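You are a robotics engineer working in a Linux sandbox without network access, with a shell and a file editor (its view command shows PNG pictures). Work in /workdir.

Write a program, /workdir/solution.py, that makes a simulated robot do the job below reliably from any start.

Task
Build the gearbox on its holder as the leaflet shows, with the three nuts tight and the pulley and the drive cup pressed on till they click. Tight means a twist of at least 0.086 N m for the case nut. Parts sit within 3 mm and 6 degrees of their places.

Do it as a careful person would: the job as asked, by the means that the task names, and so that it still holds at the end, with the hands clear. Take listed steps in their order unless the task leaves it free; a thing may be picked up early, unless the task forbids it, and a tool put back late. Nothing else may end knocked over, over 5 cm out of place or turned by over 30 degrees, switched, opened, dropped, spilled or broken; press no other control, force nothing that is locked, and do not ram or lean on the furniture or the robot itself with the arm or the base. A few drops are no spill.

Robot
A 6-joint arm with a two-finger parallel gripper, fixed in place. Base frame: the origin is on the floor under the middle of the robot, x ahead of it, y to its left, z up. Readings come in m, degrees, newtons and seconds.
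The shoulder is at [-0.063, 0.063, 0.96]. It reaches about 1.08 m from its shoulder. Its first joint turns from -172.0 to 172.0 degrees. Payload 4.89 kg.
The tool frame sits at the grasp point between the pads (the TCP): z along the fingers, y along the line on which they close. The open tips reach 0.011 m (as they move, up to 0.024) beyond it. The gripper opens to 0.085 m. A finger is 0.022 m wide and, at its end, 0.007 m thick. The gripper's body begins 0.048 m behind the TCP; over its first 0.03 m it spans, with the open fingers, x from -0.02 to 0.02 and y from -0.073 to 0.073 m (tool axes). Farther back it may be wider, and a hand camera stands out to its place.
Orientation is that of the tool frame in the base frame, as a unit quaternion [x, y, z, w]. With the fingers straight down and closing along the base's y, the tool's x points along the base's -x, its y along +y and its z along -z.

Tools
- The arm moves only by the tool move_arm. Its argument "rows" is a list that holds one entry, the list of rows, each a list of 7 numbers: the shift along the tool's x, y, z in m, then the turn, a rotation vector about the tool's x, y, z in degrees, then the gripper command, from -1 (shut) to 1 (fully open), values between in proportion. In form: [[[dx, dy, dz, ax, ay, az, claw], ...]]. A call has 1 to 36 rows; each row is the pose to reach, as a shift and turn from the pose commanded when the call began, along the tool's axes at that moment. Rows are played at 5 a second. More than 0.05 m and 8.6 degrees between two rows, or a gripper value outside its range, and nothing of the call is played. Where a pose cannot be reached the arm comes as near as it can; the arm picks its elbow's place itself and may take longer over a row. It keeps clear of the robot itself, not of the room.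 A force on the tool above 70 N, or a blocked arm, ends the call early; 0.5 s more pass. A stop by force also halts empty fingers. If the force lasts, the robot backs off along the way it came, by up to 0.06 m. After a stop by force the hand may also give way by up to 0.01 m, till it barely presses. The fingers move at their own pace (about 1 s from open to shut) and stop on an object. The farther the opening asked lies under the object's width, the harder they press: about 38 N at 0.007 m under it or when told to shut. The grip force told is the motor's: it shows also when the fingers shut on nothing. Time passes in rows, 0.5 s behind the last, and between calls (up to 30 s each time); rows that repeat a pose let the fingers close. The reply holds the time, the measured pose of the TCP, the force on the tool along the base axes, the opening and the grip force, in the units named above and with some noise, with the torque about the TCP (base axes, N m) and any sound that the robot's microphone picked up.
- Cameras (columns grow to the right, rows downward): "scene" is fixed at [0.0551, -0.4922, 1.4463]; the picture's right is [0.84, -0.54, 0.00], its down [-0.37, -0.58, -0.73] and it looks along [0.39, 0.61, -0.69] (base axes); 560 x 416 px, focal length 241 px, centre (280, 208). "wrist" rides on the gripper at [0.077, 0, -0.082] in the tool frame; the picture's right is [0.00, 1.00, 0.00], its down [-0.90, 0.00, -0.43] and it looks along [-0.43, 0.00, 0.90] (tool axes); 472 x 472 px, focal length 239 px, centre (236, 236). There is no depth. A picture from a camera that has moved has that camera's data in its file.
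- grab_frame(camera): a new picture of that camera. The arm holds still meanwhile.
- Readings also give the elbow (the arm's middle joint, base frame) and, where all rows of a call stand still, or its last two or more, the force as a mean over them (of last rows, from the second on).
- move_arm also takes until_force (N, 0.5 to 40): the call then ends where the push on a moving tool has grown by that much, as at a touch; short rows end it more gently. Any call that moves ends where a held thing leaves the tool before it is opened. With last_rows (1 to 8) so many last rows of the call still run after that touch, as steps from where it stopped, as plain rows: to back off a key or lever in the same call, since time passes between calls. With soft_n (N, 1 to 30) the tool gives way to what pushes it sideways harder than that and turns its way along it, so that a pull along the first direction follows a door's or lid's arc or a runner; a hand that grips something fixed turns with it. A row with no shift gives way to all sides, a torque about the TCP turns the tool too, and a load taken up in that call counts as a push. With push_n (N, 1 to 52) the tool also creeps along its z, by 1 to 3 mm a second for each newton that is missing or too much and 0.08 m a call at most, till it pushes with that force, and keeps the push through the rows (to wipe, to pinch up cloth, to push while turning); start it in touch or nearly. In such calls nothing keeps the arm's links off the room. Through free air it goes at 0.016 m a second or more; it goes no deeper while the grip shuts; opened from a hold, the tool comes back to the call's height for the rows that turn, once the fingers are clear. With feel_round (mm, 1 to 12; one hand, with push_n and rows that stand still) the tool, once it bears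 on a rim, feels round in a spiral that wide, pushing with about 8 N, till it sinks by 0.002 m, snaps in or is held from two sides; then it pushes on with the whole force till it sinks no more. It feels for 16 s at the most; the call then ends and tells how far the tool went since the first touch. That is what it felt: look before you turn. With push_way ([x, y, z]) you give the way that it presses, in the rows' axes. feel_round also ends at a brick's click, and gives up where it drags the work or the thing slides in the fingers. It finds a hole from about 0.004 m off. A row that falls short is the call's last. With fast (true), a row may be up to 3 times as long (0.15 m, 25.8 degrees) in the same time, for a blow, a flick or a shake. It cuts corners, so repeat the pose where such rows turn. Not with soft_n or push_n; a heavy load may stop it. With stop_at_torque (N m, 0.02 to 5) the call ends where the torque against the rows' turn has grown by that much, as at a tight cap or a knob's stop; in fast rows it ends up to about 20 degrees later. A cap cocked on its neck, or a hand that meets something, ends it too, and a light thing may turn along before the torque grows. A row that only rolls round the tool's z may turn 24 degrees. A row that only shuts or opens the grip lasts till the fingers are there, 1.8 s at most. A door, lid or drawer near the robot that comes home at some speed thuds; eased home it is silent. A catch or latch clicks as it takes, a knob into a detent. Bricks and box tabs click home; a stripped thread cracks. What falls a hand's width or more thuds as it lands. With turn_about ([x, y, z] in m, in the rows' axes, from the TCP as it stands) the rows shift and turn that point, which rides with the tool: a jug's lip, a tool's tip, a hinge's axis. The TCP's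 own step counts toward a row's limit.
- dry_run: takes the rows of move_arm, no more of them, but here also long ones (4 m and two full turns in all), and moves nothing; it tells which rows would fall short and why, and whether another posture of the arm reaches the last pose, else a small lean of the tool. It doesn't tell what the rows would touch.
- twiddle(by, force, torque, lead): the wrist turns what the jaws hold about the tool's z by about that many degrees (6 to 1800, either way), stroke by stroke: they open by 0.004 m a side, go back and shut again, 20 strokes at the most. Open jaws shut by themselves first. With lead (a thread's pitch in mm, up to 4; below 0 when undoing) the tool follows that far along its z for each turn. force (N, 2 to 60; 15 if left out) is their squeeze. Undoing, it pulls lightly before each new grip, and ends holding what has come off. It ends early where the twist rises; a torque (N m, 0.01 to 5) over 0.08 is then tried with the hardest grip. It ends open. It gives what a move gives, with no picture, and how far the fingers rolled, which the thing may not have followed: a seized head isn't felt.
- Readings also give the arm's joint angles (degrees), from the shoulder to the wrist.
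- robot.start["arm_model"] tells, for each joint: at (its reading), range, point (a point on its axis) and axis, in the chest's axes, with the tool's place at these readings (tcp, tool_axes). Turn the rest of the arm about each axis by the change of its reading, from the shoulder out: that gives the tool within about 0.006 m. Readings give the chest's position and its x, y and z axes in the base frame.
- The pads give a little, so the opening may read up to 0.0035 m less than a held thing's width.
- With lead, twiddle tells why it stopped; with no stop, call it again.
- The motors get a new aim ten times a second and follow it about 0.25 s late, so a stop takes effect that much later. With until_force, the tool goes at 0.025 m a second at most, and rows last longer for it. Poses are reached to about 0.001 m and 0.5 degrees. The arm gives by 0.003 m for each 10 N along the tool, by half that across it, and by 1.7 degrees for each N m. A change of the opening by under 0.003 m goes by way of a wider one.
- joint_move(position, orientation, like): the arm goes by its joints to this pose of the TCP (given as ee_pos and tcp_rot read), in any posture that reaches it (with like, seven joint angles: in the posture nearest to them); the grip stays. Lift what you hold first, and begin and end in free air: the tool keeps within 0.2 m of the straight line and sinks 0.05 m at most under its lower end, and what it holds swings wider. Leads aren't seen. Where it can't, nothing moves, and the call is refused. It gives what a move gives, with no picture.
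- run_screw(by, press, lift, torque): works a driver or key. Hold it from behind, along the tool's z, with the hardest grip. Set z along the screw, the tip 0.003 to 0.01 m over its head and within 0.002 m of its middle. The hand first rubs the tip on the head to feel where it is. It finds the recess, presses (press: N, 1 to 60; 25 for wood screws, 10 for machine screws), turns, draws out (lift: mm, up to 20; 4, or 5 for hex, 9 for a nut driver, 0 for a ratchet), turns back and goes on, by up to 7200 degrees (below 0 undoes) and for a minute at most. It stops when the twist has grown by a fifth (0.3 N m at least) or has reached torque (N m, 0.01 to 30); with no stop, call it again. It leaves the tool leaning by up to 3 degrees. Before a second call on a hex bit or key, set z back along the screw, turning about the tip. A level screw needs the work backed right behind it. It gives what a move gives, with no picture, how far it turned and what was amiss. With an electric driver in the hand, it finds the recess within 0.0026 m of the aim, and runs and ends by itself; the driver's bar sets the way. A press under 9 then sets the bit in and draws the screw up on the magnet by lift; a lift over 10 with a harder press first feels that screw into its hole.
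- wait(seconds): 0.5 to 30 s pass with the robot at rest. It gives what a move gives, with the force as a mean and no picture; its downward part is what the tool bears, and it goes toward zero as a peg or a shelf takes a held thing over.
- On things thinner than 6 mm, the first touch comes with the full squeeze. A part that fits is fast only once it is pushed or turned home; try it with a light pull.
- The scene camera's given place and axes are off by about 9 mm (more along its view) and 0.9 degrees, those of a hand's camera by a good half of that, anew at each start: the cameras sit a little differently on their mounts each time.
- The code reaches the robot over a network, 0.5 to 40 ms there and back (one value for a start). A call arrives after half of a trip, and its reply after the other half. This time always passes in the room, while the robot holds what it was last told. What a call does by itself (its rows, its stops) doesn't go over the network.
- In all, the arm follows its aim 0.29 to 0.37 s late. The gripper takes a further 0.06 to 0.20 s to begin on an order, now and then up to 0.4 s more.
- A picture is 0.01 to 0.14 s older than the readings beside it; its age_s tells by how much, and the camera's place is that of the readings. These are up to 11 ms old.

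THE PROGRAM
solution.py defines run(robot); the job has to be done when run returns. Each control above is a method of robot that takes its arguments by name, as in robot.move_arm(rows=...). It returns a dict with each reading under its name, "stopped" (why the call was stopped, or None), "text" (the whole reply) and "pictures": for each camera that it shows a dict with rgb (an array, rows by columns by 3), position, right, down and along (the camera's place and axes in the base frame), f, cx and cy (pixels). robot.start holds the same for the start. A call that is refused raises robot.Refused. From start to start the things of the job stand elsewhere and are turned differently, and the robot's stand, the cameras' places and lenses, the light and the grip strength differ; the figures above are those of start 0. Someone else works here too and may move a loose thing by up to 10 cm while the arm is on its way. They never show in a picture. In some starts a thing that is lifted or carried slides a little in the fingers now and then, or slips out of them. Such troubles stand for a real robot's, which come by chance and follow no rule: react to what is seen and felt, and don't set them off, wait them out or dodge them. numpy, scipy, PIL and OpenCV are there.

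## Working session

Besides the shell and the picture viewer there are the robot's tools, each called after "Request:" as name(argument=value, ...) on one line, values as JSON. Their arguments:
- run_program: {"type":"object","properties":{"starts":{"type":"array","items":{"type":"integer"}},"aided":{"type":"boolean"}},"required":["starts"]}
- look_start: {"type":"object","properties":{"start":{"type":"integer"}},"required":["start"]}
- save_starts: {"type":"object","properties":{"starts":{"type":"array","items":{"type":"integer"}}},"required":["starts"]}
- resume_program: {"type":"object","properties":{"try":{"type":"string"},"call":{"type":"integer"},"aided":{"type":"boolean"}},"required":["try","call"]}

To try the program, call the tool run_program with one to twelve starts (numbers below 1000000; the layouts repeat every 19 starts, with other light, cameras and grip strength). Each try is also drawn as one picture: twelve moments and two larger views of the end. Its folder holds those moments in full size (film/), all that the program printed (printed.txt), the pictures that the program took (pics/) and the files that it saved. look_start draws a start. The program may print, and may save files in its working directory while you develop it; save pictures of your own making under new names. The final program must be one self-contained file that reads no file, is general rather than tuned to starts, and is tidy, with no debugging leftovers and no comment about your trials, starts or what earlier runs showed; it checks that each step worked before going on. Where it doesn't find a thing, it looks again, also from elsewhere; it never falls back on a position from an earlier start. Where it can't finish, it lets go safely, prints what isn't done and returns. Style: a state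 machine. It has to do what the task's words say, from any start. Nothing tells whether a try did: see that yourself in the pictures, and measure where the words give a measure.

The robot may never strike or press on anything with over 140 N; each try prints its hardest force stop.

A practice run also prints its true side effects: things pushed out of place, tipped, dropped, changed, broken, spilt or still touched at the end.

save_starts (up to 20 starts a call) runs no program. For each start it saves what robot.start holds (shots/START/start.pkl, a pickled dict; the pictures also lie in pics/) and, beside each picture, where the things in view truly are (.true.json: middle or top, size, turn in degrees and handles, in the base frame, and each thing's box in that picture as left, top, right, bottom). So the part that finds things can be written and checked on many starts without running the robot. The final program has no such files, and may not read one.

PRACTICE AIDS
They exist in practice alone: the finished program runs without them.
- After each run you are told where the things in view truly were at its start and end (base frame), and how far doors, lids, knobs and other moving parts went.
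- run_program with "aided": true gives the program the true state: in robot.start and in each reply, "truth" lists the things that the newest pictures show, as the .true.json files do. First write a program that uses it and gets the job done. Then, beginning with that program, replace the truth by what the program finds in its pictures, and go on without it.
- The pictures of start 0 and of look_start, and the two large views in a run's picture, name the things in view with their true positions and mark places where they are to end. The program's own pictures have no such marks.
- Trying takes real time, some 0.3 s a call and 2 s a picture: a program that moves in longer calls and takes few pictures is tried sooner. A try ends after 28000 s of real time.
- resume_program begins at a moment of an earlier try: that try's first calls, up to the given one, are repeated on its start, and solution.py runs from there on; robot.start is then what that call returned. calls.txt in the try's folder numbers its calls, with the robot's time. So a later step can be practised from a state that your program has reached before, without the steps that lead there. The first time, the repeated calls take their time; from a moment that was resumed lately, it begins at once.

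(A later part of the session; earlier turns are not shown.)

```bash
cd /workdir; cat src/d_bench.py src/e_arm.py
```

```text
# ---------------------------------------------------------------- the bench

def surface_colours(rgb):
    """How much each pixel looks like green mat, blue mat and wood, from 0 to 1."""
    r, g, b = np.moveaxis(rgb + 8, -1, 0)
    signs = (g - np.maximum(r, b)) / g - 0.03, (b - np.maximum(r * 1.15, g)) / b, (np.minimum(r, g * 1.1) - b) / r - 0.14
    return np.clip(np.stack(signs, -1) / 0.08, 0, 1).astype(np.float32)


def within(area, x, y, margin=0.0):
    x0, x1, y0, y1 = area
    return (x > x0 - margin) & (x < x1 + margin) & (y > y0 - margin) & (y < y1 + margin)


def bench_pattern(x, y):
    """What speaks for (+) and against (-) the bench at these places, for each surface colour."""
    holder, rack = within(HOLDER_AREA, x, y), within(RACK_AREA, x, y)
    green = within(GREEN_MAT, x, y) & ~holder & ~rack
    blue = within(BLUE_MAT, x, y)
    wood = within(TABLE, x, y) & (y < GREEN_MAT[3]) & ~green & ~blue & ~holder
    near = within(GREEN_MAT, x, y, 120)
    layers = 1.0 * green - 1.0 * (near & ~green), 0.3 * blue - 0.3 * (wood | green), 0.2 * wood - 0.5 * (green | blue)
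    return np.stack(layers, -1).astype(np.float32)


def level_grid(pose, half_x, half_y, step):
    """Points of a grid in the pose's xy plane, as an array of rows along its x."""
    x, y = np.meshgrid(*(np.arange(-(half // step), half // step + 1) * step for half in (half_x, half_y)))
    return apply(pose, np.stack([x, y, np.zeros_like(x)], -1))


def match_bench(views, around, reach, turns, step):
    """The holder's pose at which the bench's colours fit the pictures best, and the share that fits."""
    extent = 640
    points = level_grid(around, reach + extent, reach + extent, step)
    seen, count = np.zeros(points.shape, np.float32), np.zeros(points.shape[:2] + (1,), np.float32)
    for view in views:
        shown = view.shows(points)[..., None]
        seen += shown * sample(surface_colours(view.rgb), view.project(points - HOLDER_HEIGHT * UP))
        count += shown
    seen /= np.maximum(count, 1)
    results = []
    for angle in turns:
        x, y, _ = np.moveaxis(level_grid(turn(z=-angle), extent, extent, step), -1, 0)
        pattern = bench_pattern(x, y)
        scores = cv2.matchTemplate(seen, pattern, cv2.TM_CCORR) / pattern.clip(0).sum()
        row, column = np.unravel_index(scores.argmax(), scores.shape)
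        place = (np.array([column, row]) - (len(scores) - 1) / 2) * step
        results.append((around @ shift(*place) @ turn(z=angle), float(scores.max())))
    return max(results, key=lambda result: result[1])


def holder_rim(view, holder):
    """The holder's upper rim, where it is seen against the mat: a step in greenness."""
    points, tangents = trace(HOLDER_OUTLINE, 0, 4)
    outward = np.cross(tangents, UP)
    kept = ((apply(inverse(holder), view.eye) - points) * outward).sum(1) < 3
    green = cv2.GaussianBlur(np.log((view.rgb[..., 1] + 8) / (view.rgb[..., 0] + 8)), (0, 0), 0.8)
    return points[kept], outward[kept], lambda pixels: np.gradient(sample(green, pixels), axis=1) / 0.004


def scribed_line(view, holder):
    """The case's outline, drawn on the holder."""
    points, tangents = trace(SCRIBED_OUTLINE + [CASE_ON_HOLDER, 0], 0, 3)
    return points, np.cross(tangents, UP), lambda pixels: sample(view.ridges, pixels, cv2.INTER_CUBIC) / -0.015


def mat_grid(view, holder):
    """The mat's white lines, between their crossings."""
    x, y = (a.ravel() for a in np.meshgrid(np.arange(-260, 261, 20.0), np.arange(-80, 161, 20.0)))
    points = np.c_[np.r_[x, x + 10], np.r_[y + 10, y], np.full(2 * len(x), -HOLDER_HEIGHT)]
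    across = np.repeat(np.eye(3)[:2], len(x), axis=0)
    kept = ~within(HOLDER_AREA, *points.T[:2], 12) & ~within(RACK_AREA, *points.T[:2], 20)
    kept &= np.linalg.norm(apply(holder, points) - view.eye, axis=1) < 300
    return points[kept], across[kept], lambda pixels: sample(view.ridges, pixels, cv2.INTER_CUBIC) / 0.03


def sight_marks(view, holder, marks, reach):
    """Finds marks near where they are expected: their points, the pixel direction across each, and how far off it is."""
    points, across, response = marks(view, holder)
    shown = view.shows(apply(holder, points), 6)
    points, across = points[shown], across[shown]
    if not len(points):
        return points, np.zeros((0, 2)), np.zeros(0)
    pixels, strokes = view.strokes(apply(holder, points), np.cross(across, UP) @ holder[:3, :3].T)
    normals = across_strokes(strokes)
    normals *= np.sign(((view.project(apply(holder, points + across)) - pixels) * normals).sum(1, keepdims=True))
    steps = np.arange(-reach, reach + 0.01, 0.25)
    probes = pixels[:, None] + steps[:, None] * normals[:, None]
    offsets, heights = peak_offsets(sum(response(probes + k * strokes[:, None]) for k in (-1.5, 0, 1.5)) / 3, steps)
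    found = heights > 1
    return points[found], normals[found], offsets[found]


def calibrate(sightings, mount, holder, reaches, turn_spread):
    """Adjusts the hand camera's mount and the holder's pose to (view, marks) pairs."""
    stiffness = np.diag(1 / np.square([20, 20, 20, *[turn_spread] * 3, 20, 20, 20, 5]))
    moved = np.zeros(10)

    def changed(step):
        return mount @ shift(*step[:3]) @ turn(*step[3:6]), holder @ shift(*step[6:9]) @ turn(z=step[9])

    def across(view, points, normals, step):
        new_mount, new_holder = changed(step)
        view.remount(new_mount)
        return (view.project(apply(new_holder, points)) * normals).sum(1)

    for reach in reaches:
        rows, offsets = [], []
        for view, marks in sightings:
            view.remount(mount)
            points, normals, offset = sight_marks(view, holder, marks, reach)
            here = across(view, points, normals, np.zeros(10))
            rows.append(np.stack([across(view, points, normals, step) - here for step in 0.01 * np.eye(10)], 1) / 0.01)
            offsets.append(offset)
        step = robust_step(np.vstack(rows), np.concatenate(offsets), 1.0, stiffness, moved, reach)
        moved += step
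        mount, holder = changed(step)
    for view, _ in sightings:
        view.remount(mount)
    return mount, holder


def share_in_place(views, holder, marks):
    """The share of the marks that the pictures show within a pixel of their places."""
    found = sum((np.abs(sight_marks(view, holder, marks, 2)[2]) < 1).sum() for view in views)
    return found / max(1, sum(view.shows(apply(holder, marks(view, holder)[0]), 6).sum() for view in views))


# ---------------------------------------------------------------- the arm

TOOL_DOWN = turn(y=180)


def straight(start, end):
    """The straight way between two poses, as a function of 0..1."""
    move, vector = end[:3, 3] - start[:3, 3], rotation_vector(inverse(start) @ end)
    return lambda share: shift(*(share * move)) @ start @ turn(*(share * vector))


def divide(way, pace):
    """Poses along a way, at most pace apart and turned little enough to be rows."""
    probes = [way(share) for share in np.linspace(0, 1, 9)]
    steps = [inverse(a) @ b for a, b in zip(probes, probes[1:])]
    count = 8 * max(max(np.linalg.norm(s[:3, 3]) / pace, np.linalg.norm(rotation_vector(s)) / 7.5) for s in steps)
    count = max(1, int(np.ceil(count - 0.01)))
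    return [way(k / count) for k in range(1, count + 1)]


class Arm:
    """Moves the tool to absolute poses and keeps the latest readings."""

    def __init__(self, robot):
        self.robot = robot
        self.reading = robot.start
        self.aim = self.pose
        self.gap = 85.0
        model = robot.start['arm_model']
        points, axes = 1000 * np.array(model['point']), np.array(model['axis'])
        self.base = points[0] + 1000 * np.array(robot.start['chest position'])
        in_plane = lambda v: np.linalg.norm(v - (v @ axes[1]) * axes[1])
        tcp, tool_z = 1000 * np.array(model['tcp']), np.array(model['tool_axes'])[2]
        self.hand_length = float((tcp - points[5]) @ tool_z)
        wrist = tcp - self.hand_length * tool_z
        self.sideways = float((wrist - points[0]) @ axes[1])
        self.wrist_link = in_plane(wrist - points[4])
        self.full_reach = in_plane(points[3] - points[1]) + in_plane(points[4] - points[3])

    @property
    def pose(self):
        pose = shift(*np.multiply(self.reading['ee_pos'], 1000))
        pose[:3, :3] = Rotation.from_quat(self.reading['tcp_rot']).as_matrix()
        return pose

    @property
    def width(self):
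        return 1000 * self.reading['gripper_width']

    def facing(self, point):
        """Heading of the arm's plane when the wrist is over this point."""
        reach = max(distance_across(point, self.base), self.sideways + 1)
        return heading(point - self.base) - float(np.degrees(np.arcsin(self.sideways / reach)))

    def pointing(self, point, spin=0.0, pitch=0.0):
        """The tool at a point. At spin 0 the camera is on the robot's side; pitch lowers the camera."""
        return shift(*point) @ turn(z=self.facing(point) + spin) @ turn(y=-pitch) @ TOOL_DOWN

    def attitude(self, pose):
        """The tool's lean (x, y) and spin, measured from the arm's plane."""
        local = turn(z=-self.facing(pose[:3, 3])) @ pose @ TOOL_DOWN
        lean = tilt_toward(local[:3, 2])
        return np.r_[rotation_vector(lean)[:2], heading((inverse(lean) @ local)[:3, 0])]

    def reaches(self, pose, spare=6.0):
        wrist = pose[:3, 3] - self.hand_length * pose[:3, 2]
        across = turn(z=self.facing(wrist))[:3, 1]
        link = unit(np.cross(pose[:3, 2], across))
        stretch = np.linalg.norm(wrist - self.wrist_link * link - self.sideways * across - self.base)
        roll = angle_between(-pose[:3, 0], link)
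        return 190 < stretch < self.full_reach - spare and roll < 168

    def row(self, pose, gap):
        step = inverse(self.aim) @ pose
        return [*map(float, step[:3, 3] / 1000), *map(float, rotation_vector(step)), float(gap) / 42.5 - 1]

    def call(self, poses, gaps, **options):
        """One call of move_arm; true if it ran to its end."""
        start, end = self.aim, poses[-1]
        self.reading = self.robot.move_arm(rows=[[self.row(*row) for row in zip(poses, gaps)]], **options)
        stop = self.reading['stopped']
        self.aim, self.gap = end, gaps[-1]
        if stop and "row's line" in stop:
            way = unit(end[:3, 3] - start[:3, 3])
            self.aim = shift(*(way * ((self.pose - end)[:3, 3] @ way))) @ end
        elif stop or np.linalg.norm((self.pose - end)[:3, 3]) > 10:
            self.aim = self.pose
        return not stop

    def play(self, poses, **options):
        """Plays one row for each pose, in as many calls as that takes; true if nothing stopped it."""
        while poses:
            turned = [np.linalg.norm(rotation_vector(inverse(self.aim) @ pose)) > 160 for pose in poses[:36]]
            count = max(1, (turned + [True]).index(True))
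            if not self.call(poses[:count], [self.gap] * count, **options):
                return False
            poses = poses[count:]
        return True

    def glide(self, poses):
        """Plays the poses and eases into the last, which the arm would otherwise miss by some mm."""
        last_step = straight([self.aim, *poses][-2], poses[-1])
        return self.play(poses[:-1] + [last_step(share) for share in (0.55, 0.82, 0.94, 0.98, 1, 1)])

    def crossing(self, start, end):
        """The way between two poses, as a function of 0..1, that keeps the wrist within its range."""
        a, b = (np.r_[pose[:3, 3], self.attitude(pose)] for pose in (start, end))

        def way(share):
            *point, lean_x, lean_y, spin = a + share * (b - a)
            return shift(*point) @ turn(z=self.facing(np.array(point))) @ turn(lean_x, lean_y) @ turn(z=spin) @ TOOL_DOWN
        return way

    def touch(self, pose, force, pace=1.5):
        """Goes straight toward the pose, and stops where the push has grown by force; true if it did."""
        return not self.play(divide(straight(self.aim, pose), pace), until_force=force)

    def settle(self, pose, within=0.3):
        """Trims the aim till the tool is measured at the pose."""
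        for _ in range(8):
            error = pose[:3, 3] - self.pose[:3, 3]
            if np.hypot(*error[:2]) < within and abs(error[2]) < 2 * within:
                break
            self.play([shift(*(0.7 * error)) @ self.aim])

    def grip(self, gap):
        self.gap = float(np.clip(gap, 0, 85))
        self.play([self.aim] * 2)
```

```bash
cd /workdir; cat src/f_room.py src/g_hand.py
```

```text
# ---------------------------------------------------------------- what lies where

WOOD, GREEN, BLUE, STEEL, BEECH = (0.14, -0.28), (-0.26, -0.21), (-0.27, 0.2), (0.0, 0.0), (0.21, -0.41)
PART_TINTS = {'grey': (-0.03, -0.06), 'purple': (0.2, 0.25), 'red': (0.7, -0.3)}
# Area, height and tint of each level surface; later ones cover earlier ones.
SURFACES = ((TABLE, -10, WOOD), (GREEN_MAT, -8, GREEN), (BLUE_MAT, -8, BLUE),
            (RACK_AREA, 4, BEECH), (HOLDER_AREA, 0, STEEL))
# Area and height of the room that the jobs next door take up.
OTHER_JOBS = (((-900, -420, -150, 400), 100), ((425, 950, -110, 200), 25), ((570, 950, -110, 200), 110))
LEAFLET_FOOT = 198.0
WORK_AREA = (-384, 415, -370, 330)
PLAIN_MATCH, LEAST_MATCH = 0.95, 0.6


def leaflet_solid(bench_pose, x0, x1):
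    profile = np.array([[0, -10], [230, -10], [230, 262], [198, 262]]) + [LEAFLET_FOOT, 0]
    return Solid(Shape([Prism(profile, x0, x1)]), bench_pose @ turn(*[120 / np.sqrt(3)] * 3))


def best_views(views, point, radius, count=4):
    """The pictures that show this place whole, from near and from above."""
    ring = point + trace(circle(radius), 0, 5)[0][::3]
    merits = [view.shows(np.vstack([ring, ring + 20 * UP])).mean() ** 3
              * (view.eye[2] - point[2]) / np.sum(np.square(view.eye - point)) for view in views]
    return [views[k] for k in np.argsort(merits)[::-1][:count] if merits[k] > max(0.3 * max(merits), 0)]


def likeness(kind, pose, views, others):
    """How well the pictures bear out such a part there, by edges, outline and colour; about 1 if it is there."""
    inside, outside, tints = [np.zeros(1)], [np.zeros(1)], [np.zeros((1, 2))]
    for view in views:
        free = view.clear_of(others)
        depth = np.linalg.norm(view.eye - pose[:3, 3])
        apart = cv2.distanceTransform(1 - view.silhouette(kind.shape, pose), cv2.DIST_L2, 3) * depth / view.focal
        inside.append(view.standout[free & (apart == 0)])
        outside.append(view.standout[free & (apart > 2) & (apart < 5)])
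        tints.append(view.tint[free & (apart == 0)] - view.cast)
    tint = np.median(np.vstack(tints), axis=0)
    colour = min(PART_TINTS, key=lambda name: np.linalg.norm(tint - PART_TINTS[name]))
    outline = np.concatenate(inside).mean() - np.concatenate(outside).mean()
    return edge_score(kind.shape, pose, views, others) + 0.5 * outline - 0.15 * (colour != kind.colour)


class Bench:
    """The holder's pose, the fixed things round it, and the parts."""

    def __init__(self, pose):
        self.pose = pose
        self.loose, self.fitted = [], []
        blocks = [(area, top) for area, top, _ in SURFACES] + list(OTHER_JOBS)
        self.fixed = [Solid(Shape([box(*area, -20, top)]), pose) for area, top in blocks]
        self.fixed += [Solid(Shape([Prism(circle(3, x + CASE_ON_HOLDER, y), 0, 8) for x, y in DOWELS]), pose),
                       leaflet_solid(pose, 395, 850)]
        self.leaflet = leaflet_solid(pose, *TABLE[:2])

    @property
    def top(self):
        return self.pose[2, 3]

    @property
    def case(self):
        """The lower case's pose on the holder."""
        return self.pose @ shift(CASE_ON_HOLDER)

    def local(self, points):
        return apply(inverse(self.pose), points)

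    def height(self, points):
        """Height of the bench, or of the fitted cases, under each point."""
        x, y, _ = np.moveaxis(self.local(points), -1, 0)
        heights = np.full(x.shape, float(SURFACES[0][1]))
        for area, top, _ in SURFACES[1:]:
            heights[within(area, x, y)] = top
        for part in self.fitted:
            if not part.kind.is_round:
                block = part.shape.prisms[0]
                over = block.distance(apply(inverse(part.pose), points) * [1, 1, 0] + UP) < 0
                heights[over] = part.pose[2, 3] + block.z1 - self.top
        return heights + self.top

    def lower(self, shape, pose):
        """The pose, moved up or down till the shape rests."""
        corners = apply(pose, shape.corners)
        return shift(z=(self.height(corners) - corners[:, 2]).max()) @ pose

    def is_on_the_work(self, part):
        return any(part.gap_to(other) < 3 for other in self.fitted)

    def fixed_gap(self, solid):
        """The room between a solid and all that cannot be moved aside."""
        return min(solid.gap_to(other) for other in [*self.fixed, self.leaflet, *self.fitted])

    def gap(self, solid, without=None):
        return min([self.fixed_gap(solid)] + [solid.gap_to(part) for part in self.loose if part is not without])

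    def neighbours(self, point, without=None):
        return [part for part in self.loose + self.fitted
                if part is not without and distance_across(part.middle, point) < part.shape.radius + 70]

    def study(self, view):
        """Notes in the view its colour cast and, from 0 to 1, how unlike the bare bench each pixel looks."""
        camera = (inverse(self.pose) @ view.camera).astype(np.float32)
        rays = view.rays @ camera[:3, :3].T
        slant = np.moveaxis(rays[..., :2] / np.maximum(-rays[..., 2:], 1e-3), -1, 0)

        def on(area, top, margin):
            return within(area, *(camera[:2, 3, None, None] + (camera[2, 3] - top) * slant), margin)

        covered, faces = ~view.open_sight, []
        for area, top, tint in SURFACES[::-1]:
            face = on(area, top, -1) & ~covered
            faces.append((face, (on(area, top, 2) | on(area, -HOLDER_HEIGHT, 2)) & ~covered, tint))
            covered = covered | face
        bare = view.clear_of([self.leaflet, *self.fitted])
        casts = [view.tint[face & bare][::7] - tint for face, _, tint in faces]
        view.cast = np.median(np.vstack(casts + [np.zeros((1, 2))]), axis=0)
        view.standout = np.ones(covered.shape, np.float32)
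        for face, near, tint in faces:
            usual, dark = view.cast + tint, -np.inf
            if (face & bare).sum() > 3000:
                usual = np.median(view.tint[face & bare][::7], axis=0)
                dark = np.median(view.lightness[face & bare][::7]) - 0.7
            unlike = np.maximum(np.linalg.norm(view.tint[near] - usual, axis=-1) / 0.1 - 1,
                                (dark - view.lightness[near]) / 0.2)
            view.standout[near] = np.minimum(view.standout[near], unlike.clip(0, 1))
        return view

    def top_view(self, views, area, known):
        """Points 2 mm apart over the area, and at each the share of the pictures that show something new there."""
        x, y = np.meshgrid(np.arange(*area[:2], 2.0), np.arange(*area[2:], 2.0))
        points = apply(self.pose, np.dstack([x, y, np.zeros_like(x)]))
        points[..., 2] = self.height(points) + 4
        total, weights = np.zeros(x.shape), np.zeros(x.shape)
        for view in views:
            pixels, distance = view.project(points), np.linalg.norm(view.eye - points, axis=-1)
            steep = view.eye[2] - points[..., 2] > 0.6 * distance
            weight = sample(view.clear_of(known).astype(np.float32), pixels) * steep * (200 / distance) ** 2
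            total += weight * sample(view.standout, pixels)
            weights += weight
        return points, total / (weights + 0.03)

    def find_leaflet(self, views):
        """Narrows the leaflet from the table's width to its own."""
        x0, x1 = WORK_AREA[:2]
        taken = self.top_view(views, (x0, x1, LEAFLET_FOOT + 35, LEAFLET_FOOT + 45), [])[1].mean(0) > 0.5
        labels, _ = ndimage.label(ndimage.binary_closing(taken, iterations=3))
        run = x0 + 2 * np.flatnonzero(taken & (labels == labels[len(labels) // 2]))
        if len(run) > 180:
            self.leaflet = leaflet_solid(self.pose, run[0] - 6, run[-1] + 6)

    def find_parts(self, views, area, least=LEAST_MATCH):
        """Adds the parts that the pictures show in the area, beyond those that are known."""
        tried = []
        for _ in range(3):
            count = len(self.loose)
            points, share = self.top_view(views, area, [self.leaflet, *self.loose, *self.fitted])
            blobs = ndimage.binary_fill_holes(cv2.GaussianBlur(share, (0, 0), 1.25) > 0.45)
            depths = 2 * ndimage.distance_transform_edt(np.pad(blobs, 1))[1:-1, 1:-1]
            labels, number = ndimage.label(blobs)
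            for depth in (depths * (labels == k + 1) for k in range(number)):
                radius = depth.max()
                seed = points[depth > radius - 0.5].mean(0)
                if radius > 4.5 and all(distance_across(seed, old) > 4 for old in tried):
                    tried.append(seed)
                    kinds = [kind for kind in KINDS if 0.55 * kind.radius < radius < 1.5 * kind.radius + 5]
                    self.add(self.identify(kinds, [seed], 8, views), least)
            if len(self.loose) == count:
                break

    def find_on_holder(self, views):
        """Parts hardly stand out on the steel, so those that are missing are sought there by their edges."""
        seeds = apply(self.pose, [[x, y, 0] for x in (-56, -19, 19, 56) for y in (-20, 20)])
        for kind in KINDS:
            known = sum(part.kind is kind for part in self.loose + self.fitted)
            if kind.is_round and known < sum(step.kind is kind for step in STEPS):
                part = self.identify([kind], seeds, 28, views, 0.5)
                if part and edge_score(kind.shape, part.pose, best_views(views, part.middle, kind.radius),
                                       self.neighbours(part.middle)) > 0.42:
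                    self.add(part, 0)

    def add(self, part, least):
        if part and part.likeness >= least:
            self.loose.append(part)

    def identify(self, kinds, seeds, reach, views, enough=PLAIN_MATCH):
        """The part, of one of these kinds and near one of the seeds, that fits the pictures best."""
        found = []
        for standing in (True, False):
            for seed in seeds:
                seen, others = best_views(views, seed, reach + 5), self.neighbours(seed)
                found += [self.try_part(kind, lean, seed, reach, seen, others) for kind in kinds
                          for lean in kind.leans if seen and (lean % 180 == 0) == standing]
            found = [part for part in found if all(part.gap_to(other) > -2.5 for other in self.loose + self.fitted)]
            if found and max(part.likeness for part in found) > enough:
                break
        return max(found, key=lambda part: part.likeness, default=None)

    def try_part(self, kind, lean, seed, reach, views, others):
        """Such a part at such a lean, where it fits the pictures best."""
        headings = range(0, 360, 8 if not kind.is_round else 20 if lean % 180 else 360)
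        bulk = np.array([kind.grip_x / 2, 0, min(11, kind.shape.middle[2])])
        poses = [self.lower(kind.shape, shift(*seed) @ turn(z=h) @ turn(y=lean) @ shift(*-bulk)) for h in headings]
        shifts = level_shifts(reach, 1.5 if len(poses) == 1 else 2.5)
        pose, _ = max((search_shifts(kind.shape, p, views, shifts, others) for p in poses), key=lambda found: found[1])
        return self.fit(Part(kind, self.lower(kind.shape, pose)), views, others)

    def fit(self, part, views, others):
        """The part, drawn onto the pictures. A round one that stands on the bench stays standing on it."""
        rests = abs(self.lower(part.shape, part.pose) - part.pose)[2, 3] < 0.8
        stands = part.kind.is_round and rests and min(part.lean, 180 - part.lean) < 2
        pose = part.pose
        for _ in range(1 if stands else 2):
            pose = fit_pose(part.shape, pose, views, [3, 3, 0.01, 0.01, 0.01, 0.01] if stands else [3, 3, 1, 3, 3, 5], others)
        return Part(part.kind, pose, likeness(part.kind, pose, views, others))

    def refit(self, part, views):
        """The loose part as closer pictures show it."""
        others = self.neighbours(part.middle, part)
        pose, _ = search_shifts(part.shape, part.pose, views, level_shifts(4, 0.8), others)
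        return self.fit(Part(part.kind, pose), views, others)

# ---------------------------------------------------------------- the hand

WIDE_OPEN = 85.0
CARRYING_HEIGHT = 50.0      # of fingertips and held parts over the holder's top


class Trouble(Exception):
    """Something did not go as planned; place is where to look again."""

    def __init__(self, what, place=None):
        super().__init__(what)
        self.place = place


class Slip(Trouble):
    """The held part has left the fingers."""


def hand_solid(tool, gap):
    return Solid(hand_shape(round(gap)), tool)


@dataclass(eq=False)
class Grasp:
    """A way to grip a part. At pitch 0 the tool is in line with it."""
    spin: float
    pitch: float
    play: float = 14.0      # how much wider than the part the fingers come down
    blockers: tuple = ()

    def tool(self, part):
        """The tool's pose, with the fingertips' lower corner at the kind's grip height."""
        kind = part.kind
        frame, grip_z = part.pose, kind.grip_z
        if kind.is_round:
            axis = frame[:3, 2]
            frame = shift(*frame[:3, 3]) @ turn(z=heading(axis) if 5 < part.lean < 175 else 0) @ turn(y=part.lean)
        if part.lean > 150:
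            frame, grip_z = frame @ shift(z=kind.shape.high[2]) @ turn(y=180), 2.5
        side = 1 if self.pitch >= 0 else -1
        corner = side * np.interp(abs(self.pitch), (0, 10, 20, 45, 90), (-11, -6, -4, 0, 4))
        return (frame @ shift(kind.grip_x) @ turn(z=self.spin) @ shift(corner, 0, grip_z) @ turn(y=-self.pitch)
                @ TOOL_DOWN @ shift(-11 * side, 0, -tip_depth(kind.width)))


class Hand(Arm):
    """Plans and makes the hand's moves among the things on the bench, and takes its pictures."""

    def __init__(self, robot):
        super().__init__(robot)
        self.bench = None
        self.kind, self.held = None, None   # the part in the fingers, and its pose in the tool frame
        picture = robot.start['pictures']['wrist']
        lens = np.multiply(picture['position'], 1000)
        self.mount = shift(*apply(inverse(View(picture, tool=self.pose).nominal), lens))
        self.lens = apply(inverse(self.pose), lens)

    def solids(self, tool, gap):
        """The hand and what it holds."""
        if self.kind is None:
            return [hand_solid(tool, gap)]
        return [hand_solid(tool, self.kind.width), Solid(self.kind.shape, tool @ self.held)]

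    def is_free(self, tool, gap, room):
        return self.reaches(tool) and all(self.bench.gap(solid) >= room for solid in self.solids(tool, gap))

    def clearance(self, tool, gap):
        """How high the hand and what it holds are over the holder's top."""
        return min(apply(s.pose, s.shape.corners)[:, 2].min() for s in self.solids(tool, gap)) - self.bench.top

    # Moving

    def call(self, poses, gaps, **options):
        try:
            ran = super().call(poses, gaps, **options)
        except self.robot.Refused as refusal:
            raise Trouble(f'a move was refused: {refusal}') from refusal
        if self.kind and self.width < max(self.kind.width - 6, 0.35 * self.kind.width):
            name, self.kind = self.kind.name, None
            raise Slip(f'the {name} slipped out of the fingers', self.pose[:3, 3])
        return ran

    def move(self, pose, pace=20.0):
        """Goes straight to the pose."""
        if not self.glide(divide(straight(self.aim, pose), pace)):
            raise Trouble(f"a move was stopped: {self.reading['stopped']}", self.pose[:3, 3])

    def route(self, goal, gap):
        """The way up, and the way across and down to the goal, at the least height that clears everything."""
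        start = self.aim
        floor = min(pose[2, 3] - self.clearance(pose, gap) for pose in (start, goal)) + CARRYING_HEIGHT
        for z in floor + np.arange(0, 240, 12):
            up, over = (shift(z=max(0, z - pose[2, 3])) @ pose for pose in (start, goal))
            across = divide(self.crossing(up, over), 40)
            if all(self.bench.gap(solid) > 5 for pose in [up, *across] for solid in self.solids(pose, gap)):
                rise = divide(straight(start, up), 25) + [up] if up[2, 3] > start[2, 3] + 1 else []
                sink = [over] + divide(straight(over, goal), 25) if over[2, 3] > goal[2, 3] + 1 else []
                return rise, across + sink
        raise Trouble('there is no free way for the hand')

    def travel(self, goal, gap=None):
        """Goes to the goal over everything. The fingers take their new opening once they are clear."""
        gap = self.gap if gap is None else gap
        for _ in range(3):
            rise, onward = self.route(goal, gap)
            if gap != self.gap:
                self.play(rise)
                rise, self.gap = [], gap
            if self.glide(rise + onward):
                return
        raise Trouble(f"a move was stopped: {self.reading['stopped']}", self.pose[:3, 3])

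    # Looking

    def look(self):
        picture = self.robot.grab_frame(camera='wrist')['pictures']['wrist']
        return View(picture, self.mount, self.pose, self.width)

    def look_at(self, target, distance, spin=0.0, pitch=0.0):
        """A picture of the target, from the free pose nearest to the one asked; None if there is none."""
        sight = shift(*-(self.lens + distance * turn(y=-10)[:3, 2]))
        for other_spin in (spin, 0):
            for lean in sorted(range(-40, 50, 5), key=lambda lean: abs(lean - pitch)):
                tool = self.pointing(target, other_spin, lean) @ sight
                if self.reaches(tool, 15) and self.clearance(tool, WIDE_OPEN) > CARRYING_HEIGHT + 5 \
                        and self.is_free(tool, WIDE_OPEN, 18):
                    self.travel(tool, WIDE_OPEN)
                    return self.look()
        return self.look_at(target, distance + 50, spin, pitch) if distance < 330 else None

    def pictures_of(self, targets, distance, spin=0.0):
        return [view for view in (self.look_at(target, distance, spin) for target in targets) if view]

    def look_from_above(self, tool, gap):
        """A picture from this tool pose, with the camera moved toward its axis where there is room."""
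        poses = [tool @ shift(x, y) for x, y in ((-60, 0), (-30, 45), (-30, -45), (-30, 0))]
        self.travel(next((pose for pose in poses if self.is_free(pose, gap, 10)), tool), gap)
        return self.bench.study(self.look())

    # Gripping

    def grasps(self, part):
        """The ways to grip the part that the arm can manage, best first."""
        spins = range(0, 360, 15 if part.kind.is_round else 180)
        for pitches in ((0,), (10, -10, 20, -20), (30, -30, -45, 45), (-60, 60)):
            rated = []
            for grasp in (Grasp(spin, pitch) for spin in spins for pitch in pitches):
                cost = self.rate(grasp, part)
                if cost is not None:
                    rated.append((cost, grasp))
            yield from (grasp for _, grasp in sorted(rated, key=lambda pair: pair[0]))

    def rate(self, grasp, part):
        """Sets the grasp's play and blockers and gives its cost; None if it cannot be done."""
        tool = grasp.tool(part)
        lean, slope = angle_between(tool[:3, 2], -UP), abs(tool[2, 1])
        stops = tool, tool @ shift(z=-50), shift(z=CARRYING_HEIGHT + 20) @ tool
        if lean > 62 or slope > (0.5 if part.lean < 60 else 0.15) or not all(map(self.reaches, stops)):
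            return None
        for grasp.play in (14.0, 7.0):
            hands = [hand_solid(tool, part.kind.width + play) for play in (grasp.play, 0)]
            room = min(map(self.bench.fixed_gap, hands))
            gaps = {other: hands[0].gap_to(other) for other in self.bench.loose if other is not part}
            grasp.blockers = tuple(other for other, gap in gaps.items() if gap < 2)
            if room > 0.8 and not grasp.blockers:
                break
        if room < 0.8 or hands[0].gap_to(part) < 1:
            return None
        spare = min(self.bench.fixed_gap(hand_solid(tool @ shift(z=-12), part.kind.width + grasp.play)), 10, *gaps.values())
        return (abs(grasp.pitch) + 0.3 * lean + 40 * slope + 0.03 * abs(self.attitude(tool)[2])
                - grasp.play - 2 * spare + 100 * len(grasp.blockers))

    def pick(self, part, grasp):
        """From just over the part: goes down, grips it and lifts it off."""
        tool = grasp.tool(part)
        depth = (inverse(tool) @ self.pose)[2, 3]
        self.move(tool @ shift(z=depth), 10)
        self.settle(tool @ shift(z=depth), 0.5)
        if self.touch(self.aim @ shift(z=-depth), 6, 3) and (inverse(tool) @ self.pose)[2, 3] < -1.5:
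            raise Trouble(f'the fingers met something beside the {part.kind.name}', part.middle)
        self.settle(tool, 0.5)
        self.grip(0)
        if not -4 < self.width - part.kind.width < 2.5:
            self.grip(part.kind.width + grasp.play)
            raise Trouble(f'the fingers did not close on the {part.kind.name}', part.middle)
        self.bench.loose.remove(part)
        self.kind, self.held = part.kind, squared(inverse(self.pose) @ part.pose, part.kind)
        self.move(shift(z=12) @ self.aim, 4)

    def look_at_held(self):
        """Corrects the held part's pose by a picture of it."""
        view, tool = self.look(), self.pose
        spread = [2, 0.3, 0.2, 0.3, 0.3, 0.3 if self.kind.is_round else 3]
        pose = fit_pose(self.kind.shape, tool @ self.held, [view], spread, axes=tool[:3, :3])
        self.held = inverse(tool) @ pose

    def let_go(self):
        """Opens a little and draws back till the fingers are clear of the part."""
        part = Part(self.kind, self.pose @ self.held)
        self.kind = None
        self.grip(part.kind.width + 5)
        inside = tip_depth(part.kind.width) - apply(self.held, part.shape.corners)[:, 2].min()
        self.move(self.aim @ shift(z=-5), 2.5)
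        self.move(self.aim @ shift(z=-inside - 3), 8)
        return part

    def feel(self, top, gap, force):
        """Brings the fingertips down on a top face, given as a tool pose; how much higher it is than that."""
        tool = top @ shift(z=-tip_depth(gap))
        tallest = max(apply(part.pose, part.shape.high)[2] for part in [*self.bench.fitted, Part(LOWER_CASE, self.bench.case)])
        over = shift(z=max(tallest - top[2, 3] + 6, 10)) @ tool
        self.play(divide(straight(self.aim, shift(z=max(0, over[2, 3] - self.aim[2, 3])) @ self.aim), 15))
        self.gap = gap
        self.move(over, 10)
        self.move(shift(z=9) @ tool, 10)
        self.touch(shift(z=-14) @ self.aim, force)
        return self.pose[2, 3] - tool[2, 3]

    def resting_place(self, kind, held, near):
        """A tool pose that sets such a part down in the open: upright if it can, else on its side."""
        grid = [apply(self.bench.pose, [x, y, 0]) for x in range(-260, 261, 40) for y in (-230, -190, -150, -70, 0, 70, 140)]
        grid.sort(key=lambda point: distance_across(point, near) + 0.5 * distance_across(point, self.bench.pose[:3, 3]))
        for lean in (0, 90):
            if angle_between(turn(y=lean)[:3, :3] @ inverse(held)[:3, 2], -UP) > 62 and lean == 0:
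                continue
            for point in grid:
                for pose in self.poses_at(kind, held, point, lean):
                    tool = pose @ inverse(held)
                    hand = hand_solid(tool, kind.width + 5)
                    if self.reaches(tool, 25) and self.reaches(shift(z=80) @ tool, 25) and self.bench.gap(hand) > 0.8:
                        return tool
        return None

    def poses_at(self, kind, held, point, lean):
        """The poses in which the part can rest at a point, if that is level and has room round it."""
        yard = Solid(turned_shape([(kind.shape.radius + 22, 2.5, 45)]), shift(*point[:2], self.bench.height(point)))
        level = np.ptp(self.bench.height(point + trace(circle(kind.shape.radius + 4), 0)[0])) == 0
        above = self.pointing(point + 100 * UP)
        if not level or self.bench.gap(yard) <= 0 or not self.reaches(above, 20) \
                or self.bench.leaflet.gap_to(hand_solid(shift(z=-70) @ above, 85)) < 10:
            return []
        back = inverse(held)[:3, 2]
        rest = turn(y=lean) @ turn(z=-heading(back) if lean else 0) @ shift(*-kind.shape.middle)
        poses = [self.bench.lower(kind.shape, shift(*point) @ turn(z=h) @ rest) for h in range(0, 360, 30)]
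        return sorted(poses, key=lambda pose: abs(self.attitude(pose @ inverse(held))[2]))


def squared(held, kind):
    """The held pose once the pads have centred the part and turned its axis into their plane."""
    axis = held[:3, 2]
    pivot = apply(held, [kind.grip_x, 0, 0]) + axis * ((tip_depth(kind.width) * UP - held[:3, 3]) @ axis)
    swing = unit(np.cross(axis, axis * [1, 0, 1])) * angle_between(axis, axis * [1, 0, 1])
    return shift(pivot[0], 0, pivot[2]) @ turn(*swing) @ shift(*-pivot) @ held
```

```bash
cd /workdir; cat src/h_job.py; cat dev/zlog.py dev/mk.py
```

```text
# ---------------------------------------------------------------- the job

MOST_TRIES = 9              # grips for one step
NUT_SWEEP = 42.0            # how far the fingers may turn either way round a nut
NUT_GRIP = 28.0             # N; at this grip the pads slip on a nut at about twice the twist that is asked
SEATED_TWIST, TIGHT_TWIST, MOST_TWIST = 0.06, 0.1, 0.3
# Distance, spin and pitch of the pictures that calibrate the hand camera.
HOLDER_VIEWS = ((170, -70, 0), (190, -145, -25), (180, -70, -30), (170, 0, 20), (170, 70, 0), (190, 145, -25), (190, 70, 20))
# Rows on the bench and spin of the hand, for the first survey and for the later ones.
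SURVEYS = (((-230, -85, 60, 205), 0), ((-300, -160, -20, 130, 250), 30), ((-260, -120, 20, 170), -40),
           ((-200, -60, 90, 230), 70))


class State(Enum):
    FIND_BENCH = auto()
    SURVEY = auto()
    CHOOSE = auto()
    PICK = auto()
    SET_ASIDE = auto()
    INSERT = auto()
    TIGHTEN = auto()
    PRESS = auto()
    CHECK = auto()
    LOOK_AROUND = auto()
    FINISH = auto()
    END = auto()


class Job:
    """The state machine. Each state is the method of the same name and returns the next state."""

    def __init__(self, robot):
        self.robot, self.hand = robot, Hand(robot)
        self.steps = list(STEPS)
        self.tries = self.surveys = 0
        self.part = self.grasp = self.spot = None
        self.aside = False
        self.felt_offset = 0.0      # of heights as the fingertips feel them from those that the camera sees

    @property
    def bench(self):
        return self.hand.bench

    @property
    def step(self):
        return self.steps[0]

    @property
    def seat(self):
        """Where the current step's part belongs."""
        return self.bench.case @ shift(*self.step.place)

    def run(self, state=State.FIND_BENCH):
        while state is not State.END:
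            try:
                state = getattr(self, state.name.lower())()
            except Trouble as trouble:
                state = self.recover(state, trouble)

    def recover(self, state, trouble):
        print(f'{state.name.lower()}: {trouble}')
        self.tries += 1
        if state is State.FINISH:
            return State.END
        if self.tries > MOST_TRIES or state is State.FIND_BENCH:
            return State.FINISH
        if self.hand.kind:
            return State.SET_ASIDE
        if isinstance(trouble, Slip):
            back = self.spot - trouble.place
            self.spot = trouble.place + unit(back) * min(100, np.linalg.norm(back) / 2)
            over_seat = distance_across(trouble.place, self.seat[:3, 3]) < 25 and state is not State.SET_ASIDE
            return State.CHECK if over_seat else State.LOOK_AROUND
        self.spot = self.spot if trouble.place is None else trouble.place
        return State.SURVEY if self.spot is None else State.LOOK_AROUND

    # Finding things

    def find_bench(self):
        """Finds the holder, first in the scene picture, and calibrates the hand camera on it."""
        hand = self.hand
        scene = [View(self.robot.start['pictures']['scene'])]
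        pose, _ = match_bench(scene, shift(z=USUAL_HOLDER_TOP), 1100, np.arange(0, 360, 4), 20)
        pose, _ = match_bench(scene, pose, 50, np.arange(-4, 4.1), 8)
        for spin in (0, 60, -60):
            hand.bench = Bench(pose)
            pose, _ = match_bench(hand.pictures_of([pose[:3, 3]], 330, spin), pose, 48, np.arange(-4, 4.1), 4)
            hand.bench = Bench(pose)
            views = [hand.look_at(pose[:3, 3], *attitude) for attitude in HOLDER_VIEWS]
            views = [view for view in views if view]
            mount, pose = calibrate([(view, holder_rim) for view in views], hand.mount, pose, (28, 14, 6, 3), 0.02)
            sightings = [(view, marks) for view in views for marks in (scribed_line, mat_grid)]
            mount, pose = calibrate(sightings, mount, pose, (5, 3, 2, 1.5), 0.5)
            if share_in_place(views, pose, scribed_line) > 0.5 and share_in_place(views, pose, mat_grid) > 0.6:
                hand.mount, hand.bench = mount, Bench(pose)
                return State.SURVEY
        raise Trouble('the holder was not found')

    def survey(self):
        """Looks over the whole bench, each time from other places."""
        if self.surveys == len(SURVEYS):
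            return State.FINISH
        rows, spin = SURVEYS[self.surveys]
        self.surveys += 1
        targets = [[x, y, -8] for k, y in enumerate(rows) for x in (-290, -95, 95, 290)[::(-1) ** k]]
        views = self.hand.pictures_of([*apply(self.bench.pose, targets)], 230, spin)
        views += [view for view in (self.hand.look_at(self.bench.pose[:3, 3], 180, side) for side in (-70, 70)) if view]
        self.list_parts(views, WORK_AREA)
        return State.CHOOSE

    def look_around(self):
        """Looks afresh at what lies round a spot."""
        x, y, _ = self.bench.local(self.spot)
        targets = [[x + dx, y + dy, -8] for dx, dy in ((-60, -60), (60, -60), (0, 0), (60, 60), (-60, 60))]
        views = self.hand.pictures_of(apply(self.bench.pose, targets), 200)
        x0, x1, y0, y1 = WORK_AREA
        self.list_parts(views, (max(x - 140, x0), min(x + 140, x1), max(y - 140, y0), min(y + 140, y1)))
        return State.CHOOSE

    def list_parts(self, views, area):
        bench = self.bench
        bench.loose = [part for part in bench.loose if not within(area, *bench.local(part.middle)[:2], -15)]
        for view in views:
            bench.study(view)
        if area is WORK_AREA:
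            bench.find_leaflet(views)
        bench.find_parts(views, area)
        if within(area, 0, 0, 60):
            bench.find_on_holder(views)

    # Moving parts

    def choose(self):
        """Settles what to grip next and how: the step's part, or first a part that is in the way."""
        if not self.steps:
            return State.FINISH
        wanted = sorted((part for part in self.bench.loose if part.kind is self.step.kind), key=lambda p: -p.likeness)
        if not wanted:
            return State.SURVEY
        in_the_way = [part for part in self.blocking_the_seat() if part is not wanted[0]]
        queue = in_the_way + wanted[:1]
        for part in queue:
            blockers = []
            for grasp in self.hand.grasps(part):
                blockers += grasp.blockers
                self.aside = part is not wanted[0] or grasp.pitch != 0 or part.lean > 5 or self.bench.is_on_the_work(part)
                held = inverse(grasp.tool(part)) @ part.pose
                if not grasp.blockers and (not self.aside or self.hand.resting_place(part.kind, held, part.middle) is not None):
                    self.part, self.grasp = part, grasp
                    return State.PICK
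            queue += [other for other in dict.fromkeys(blockers) if other not in queue]
        raise Trouble(f'there is no way to grip the {self.step.kind.name}', wanted[0].middle)

    def blocking_the_seat(self):
        """The loose parts that the step's part or the hand would meet at its place."""
        step = self.step
        tool = Grasp(step.closing - 90, 0).tool(Part(step.kind, self.seat))
        solids = Solid(step.kind.shape, self.seat), hand_solid(tool, step.kind.width + 5)
        return [part for part in self.bench.loose if min(solid.gap_to(part) for solid in solids) < 3
                or within(HOLDER_AREA, *self.bench.local(part.middle)[:2])]

    def pick(self):
        """Takes two close pictures of the part, and grips it if they show it where it was."""
        hand, part, grasp = self.hand, self.part, self.grasp
        self.spot, tool = part.middle, grasp.tool(part)
        depth = 8 + tip_depth(part.kind.width) - apply(inverse(tool) @ part.pose, part.shape.corners)[:, 2].min()
        views = [hand.look_from_above(tool @ shift(z=-max(depth, 55)), part.kind.width + grasp.play)]
        self.confirm(views)
        hand.move(grasp.tool(part) @ shift(z=-max(depth, 55)))
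        hand.move(grasp.tool(part) @ shift(z=-depth))
        views.append(self.bench.study(hand.look()))
        self.confirm(views)
        hand.pick(part, grasp)
        return State.SET_ASIDE if self.aside else State.INSERT

    def confirm(self, views):
        seen = self.bench.refit(self.part, views)
        if seen.likeness < 0.6 * self.part.likeness:
            raise Trouble(f'the {seen.kind.name} is not where it was', self.part.middle)
        self.part.pose = seen.pose

    def set_aside(self):
        """Sets the held part down in the open, from where it can be gripped straight."""
        hand = self.hand
        self.tries += 1
        hand.travel(shift(z=max(0, CARRYING_HEIGHT - hand.clearance(hand.aim, 0))) @ hand.aim)
        hand.look_at_held()
        tool = hand.resting_place(hand.kind, hand.held, self.spot)
        if tool is None:
            raise Trouble(f'there is no room to set the {hand.kind.name} down')
        hand.travel(shift(z=12) @ tool)
        hand.touch(shift(z=-18) @ hand.aim, 3)
        part = hand.let_go()
        self.bench.loose.append(Part(part.kind, self.bench.lower(part.shape, part.pose)))
        return State.CHOOSE if part.kind is self.step.kind else State.LOOK_AROUND

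    def tool_at(self, pose, held):
        """The tool pose that takes the held thing to this pose, with the fingers as the step has them."""
        across = heading(inverse(held)[:3, 1])
        tools = [pose @ turn(z=self.step.closing + half - across) @ inverse(held) for half in (0, 180)]
        return min(tools, key=lambda tool: abs(self.hand.attitude(tool)[2]))

    def tool_at_seat(self):
        held = self.hand.held
        return self.tool_at(self.seat, held) if self.step.kind.is_round else self.seat @ inverse(held)

    def insert(self):
        """Lowers the held part into its place, feeling round where it bears on a rim."""
        hand, step = self.hand, self.step
        hand.travel(shift(z=step.entry + 12) @ self.tool_at_seat())
        for _ in range(2):
            hand.look_at_held()
            tool = self.tool_at_seat()
            hand.move(shift(z=step.entry + 3) @ tool, 6)
            hand.settle(shift(z=step.entry + 3) @ tool)
            hand.touch(shift(z=-step.entry - 7) @ hand.aim, 5)
            if hand.pose[2, 3] > tool[2, 3] + step.slack:
                hand.play([hand.aim] * 3, push_n=10, feel_round=2.5)
            if hand.pose[2, 3] < tool[2, 3] + step.slack:
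                if step.kind is NUT:
                    return State.TIGHTEN
                if step.kind in PRESSED_ON:
                    return State.PRESS
                hand.let_go()
                return State.CHECK
            hand.move(shift(z=tool[2, 3] + step.entry + 12 - hand.pose[2, 3]) @ hand.aim, 4)
        raise Trouble(f'the {step.kind.name} does not go in')

    def press(self):
        """Pushes the held part on till it clicks."""
        for force in (10, 20, 30):
            if 'snap' in self.hand.reading['text']:
                break
            self.hand.touch(shift(z=-12) @ self.hand.aim, force)
        self.hand.let_go()
        return State.CHECK

    def tighten(self):
        """Turns the nut stroke by stroke, till the pads slip on it with more twist than is asked."""
        hand = self.hand
        axis, hand.kind = hand.aim, None
        strength, opened = hand.reading['grasp_force'], NUT.width + 5
        shut = NUT.width - 7 * NUT_GRIP / strength if strength > NUT_GRIP + 4 else 0.0
        hand.play([axis @ turn(z=NUT_SWEEP * share) for share in (0.5, 1)])
        hand.grip(opened)
        axis = axis @ shift(z=2.5)
        hand.play([axis @ turn(z=NUT_SWEEP)])
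        sweep = [axis @ turn(z=angle) for angle in np.linspace(-NUT_SWEEP, NUT_SWEEP, 5)]
        twists = []
        while len(twists) < 30 and sum(twists[-3:]) < 3 * TIGHT_TWIST:
            seated = sum(twist > SEATED_TWIST for twist in twists[-5:])
            shut = shut if seated < 5 else 0.0
            count = 1 if seated else 3
            hand.play(divide(straight(hand.aim, sweep[-1]), 5) if hand.reading['stopped'] else [])
            hand.call((sweep[::-1] + sweep) * count, ([opened] * 5 + [shut] * 5) * count, stop_at_torque=MOST_TWIST)
            twists.append(hand.reading['ft_torque'][2])
        hand.grip(opened)
        hand.move(shift(z=20) @ hand.aim, 8)
        if sum(twists[-3:]) < 3 * TIGHT_TWIST:
            raise Trouble('the nut does not get tight', self.seat[:3, 3])
        return State.CHECK

    def check(self):
        """Presses on the part with the fingertips, and feels whether its top is as low as it should be."""
        step = self.step
        top = self.tool_at(self.bench.case @ shift(*step.top), TOOL_DOWN)
        error = self.hand.feel(top, step.straddle, 15 if step.kind in PRESSED_ON else 4) - self.felt_offset
        if abs(error) > (1.2 if self.bench.fitted else 2.0):
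            raise Trouble(f'the {step.kind.name} does not sit in its place', (self.spot + self.seat[:3, 3]) / 2)
        if not self.bench.fitted:
            self.felt_offset = error
        self.bench.fitted.append(Part(step.kind, self.seat))
        self.steps.pop(0)
        self.tries, self.surveys = 0, 1
        return State.CHOOSE

    def finish(self):
        """Takes the hand clear of the work and tells what is left."""
        for step in self.steps:
            print(f'Not done: {step}')
        if not self.steps:
            print('The gearbox is built.')
        self.hand.travel(self.hand.pointing(apply(self.bench.pose, [0, -120, 200])), WIDE_OPEN)
        return State.END


def run(robot):
    Job(robot).run()


# ================= dev logging (not part of the final program)
import pickle, time, traceback, base64, re
np.set_printoptions(suppress=True, precision=1, linewidth=200)
NAMES={'lower gear case':LOWER_CASE,'upper gear case':UPPER_CASE,'large ball bearing':LARGE_BEARING,'small ball bearing':SMALL_BEARING,'differential gear':DIFFERENTIAL,'idler gear':IDLER,'top shaft':TOP_SHAFT,'large bearing carrier':LARGE_CARRIER,'small bearing carrier':SMALL_CARRIER,'case nut':NUT,'belt pulley':PULLEY,'drive cup':DRIVE_CUP}
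BYNAME={k.name:k for k in KINDS}
DEV=dict(n=0,pics=[],truth=[],snaps=[],calls=[],state='',job=None)
LOGF=open('dev.txt','w')
def dlog(*a):
    print(*a,file=LOGF,flush=True)
_print=print
def print(*a,**k):
    _print(*a,**k)
    if 'file' not in k: dlog('PRINT',*a)
class Spy:
    def __init__(s,robot): s.r=robot; s.start=robot.start; s.Refused=robot.Refused
    def __getattr__(s,name):
        f=getattr(s.r,name)
        def g(**k):
            DEV['n']+=1; o=f(**k)
            if o.get('truth'): DEV['truth']=o['truth']
            if name!='grab_frame':
                opts={a:b for a,b in k.items() if a!='rows'}
                heard=re.findall(r'heard[^\n]*',o.get('text',''))
                DEV['calls'].append((DEV['n'],name,opts,len(k['rows'][0]) if 'rows' in k else 0,{a:o.get(a) for a in('time','ee_pos','tcp_rot','force','ft_torque','gripper_width','grasp_force','stopped','text')}))
                j=DEV['job']
                if (o.get('stopped') or heard or opts) and j and j.bench is not None and not(opts.get('until_force')==6 and not o.get('stopped')):
                    p=apply(inverse(j.bench.case),np.multiply(o['ee_pos'],1000))
                    dlog(f"    #{DEV['n']} {opts} tcp {p} F {np.array(o['force'])} Tz {o['ft_torque'][2]} w {1000*o['gripper_width']:.1f} {str(o.get('stopped'))[:150]} {heard or ''}")
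            return o
        return g
def true_of(kind,near):
    c=[t for t in DEV['truth'] if NAMES.get(t['name']) is kind]
    return min(c,key=lambda t:np.linalg.norm(np.multiply(t['centre'],1000)-near),default=None)
def err(kind,pose,frame=None):
    m=apply(pose,kind.shape.middle); t=true_of(kind,m)
    if not t: return 'no truth'
    e=m-np.multiply(t['centre'],1000)
    if frame is not None: e=e@frame[:3,:3]
    return f"err {e} tilt {t.get('tilt')}"+('' if kind.is_round else f" yaw {wrap(heading(pose[:3,0])-t['yaw']):.1f}")
def pp(part): return (part.kind.name,part.pose,part.likeness)
def snapshot(job,state):
    h=job.hand; b=h.bench
    return dict(n=DEV['n'],state=state.name,mount=h.mount,lens=h.lens,aim=h.aim,gap=h.gap,kind=h.kind and h.kind.name,held=h.held,
        bench=b and dict(pose=b.pose,loose=[pp(p) for p in b.loose],fitted=[pp(p) for p in b.fitted],leaflet=(b.leaflet.shape.low[2],b.leaflet.shape.high[2])),
        steps=[STEPS.index(s) for s in job.steps],part=job.part and pp(job.part),grasp=job.grasp and (job.grasp.spin,job.grasp.pitch,job.grasp.play),
        plain={k:v for k,v in vars(job).items() if isinstance(v,(int,float,bool,np.ndarray,type(None))) and k not in('part','grasp')},
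        hplain={k:v for k,v in vars(h).items() if isinstance(v,(int,float,bool,np.ndarray,type(None))) and k not in('kind','bench')})
def restore(job,s):
    h=job.hand; h.aim,h.gap=s['aim'],s['gap']; vars(h).update(s['hplain']); h.kind=BYNAME.get(s['kind'])
    mk=lambda p:Part(BYNAME[p[0]],p[1],p[2])
    if s['bench']:
        b=h.bench=Bench(s['bench']['pose']); b.loose=[mk(p) for p in s['bench']['loose']]; b.fitted=[mk(p) for p in s['bench']['fitted']]; b.leaflet=leaflet_solid(b.pose,*s['bench']['leaflet'])
    job.steps=[STEPS[i] for i in s['steps']]; vars(job).update(s['plain'])
    if s['part']: job.part=next((p for p in h.bench.loose if np.allclose(p.pose,s['part'][1])),mk(s['part']))
    if s['grasp']: job.grasp=Grasp(*s['grasp'])
    DEV['n']=s['n']
_look=Hand.look
def look(self):
    o=self.robot.grab_frame(camera='wrist'); pic=dict(o['pictures']['wrist'])
    class R: grab_frame=staticmethod(lambda camera:o)
    r,self.robot=self.robot,R
    try: v=_look(self)
    finally: self.robot=r
    pic.pop('rgb'); DEV['pics'].append(dict(n=DEV['n'],state=DEV['state'],pic=pic,tool=self.pose,gap=self.width,truth=o.get('truth'),kind=self.kind and self.kind.name,held=self.held,k=len(DEV['pics'])))
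    return v
Hand.look=look
def wrap_method(cls,name,after):
    f=getattr(cls,name)
    def g(self,*a,**k):
        r=f(self,*a,**k); after(self,r,*a); return r
    setattr(cls,name,g)
def dump():
    pickle.dump({k:DEV[k] for k in('pics','snaps','calls')}|dict(start={k:v for k,v in DEV['job'].robot.start.items() if k!='pictures'}),open('dev.pkl','wb'))
def wrap_state(st):
    name=st.name.lower(); f=getattr(Job,name)
    def g(self):
        DEV['state']=name; DEV['snaps'].append(snapshot(self,st)); t=time.process_time()
        dlog(f"#{DEV['n']} t={self.hand.reading['time']:.0f} {st.name} {self.step if self.steps else ''} tries {self.tries}"+(f" [{self.part.kind.name} {self.bench.local(self.part.middle)} lean {self.part.lean:.0f} {self.grasp.spin}/{self.grasp.pitch}/{self.grasp.play} aside {self.aside}]" if name=='pick' else ''))
        try: r=f(self)
        finally:
            if time.process_time()-t>8: dlog(f'    cpu {time.process_time()-t:.0f}')
        if name in('survey','look_around'):
            dlog('    '+'; '.join(f"{p.kind.name} {self.bench.local(p.middle).round()} {p.lean:.0f} {p.likeness:.2f}" for p in self.bench.loose if name=='survey' or distance_across(p.middle,self.spot)<150))
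        if STOP and STOP(self,st,r): return State.END
        return r
    setattr(Job,name,g)
for st in State:
    if st is not State.END: wrap_state(st)
wrap_method(Bench,'refit',lambda b,r,part,views:dlog(f"    refit moved {r.middle-part.middle} like {r.likeness:.2f} lean {r.lean:.1f} {err(r.kind,r.pose)}"))
wrap_method(Hand,'pick',lambda h,r,*a:dlog(f"    gripped w {h.width:.1f}"))
wrap_method(Hand,'look_at_held',lambda h,r:h.kind and dlog(f"    held {apply(h.held,[h.kind.grip_x,0,0])} axis {100*h.held[:3,2]} w {h.width:.1f} {err(h.kind,h.pose@h.held,h.pose)}"))
wrap_method(Hand,'feel',lambda h,r,*a:dlog(f'    felt {r:.1f}'))
def run(robot):
    if RESUME: robot.start.update(RESUME['start'])
    job=DEV['job']=Job(Spy(robot))
    try:
        if RESUME:
            restore(job,RESUME['snap']); job.run(State[RESUME['snap']['state']])
        else: job.run()
    except Exception:
        print(traceback.format_exc()[-1500:])
    finally:
        dlog('calls',DEV['n'],'time',job.hand.reading['time'],'cpu',time.process_time()); dump()
"""mk.py [--stop 'expr'] [--resume RUN CALL] [--final] [--extra file]"""
import sys,glob,pickle,base64
a=sys.argv[1:]
src=''.join(open(f).read() for f in sorted(glob.glob('/workdir/src/[a-y]_*.py')))
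if '--final' not in a:
    src+='\nimport pickle,base64\nSTOP=RESUME=None\n'
    if '--stop' in a: src+=f"STOP=lambda job,state,nxt: {a[a.index('--stop')+1]}\n"
    if '--resume' in a:
        i=a.index('--resume'); D=pickle.load(open(f'/workdir/runs/{a[i+1]}/dev.pkl','rb'))
        snap=[s for s in D['snaps'] if s['n']==int(a[i+2])][0]
        R=dict(snap=snap,start={k:D['start'][k] for k in('arm_model','chest position')})
        src+=f"RESUME=pickle.loads(base64.b64decode({base64.b64encode(pickle.dumps(R))!r}))\n"; print('resume',snap['state'])
    src+=open('/workdir/dev/zlog.py').read()
    if '--extra' in a: src+=open(a[a.index('--extra')+1]).read()
compile(src,'solution.py','exec'); open('/workdir/solution.py','w').write(src)
```

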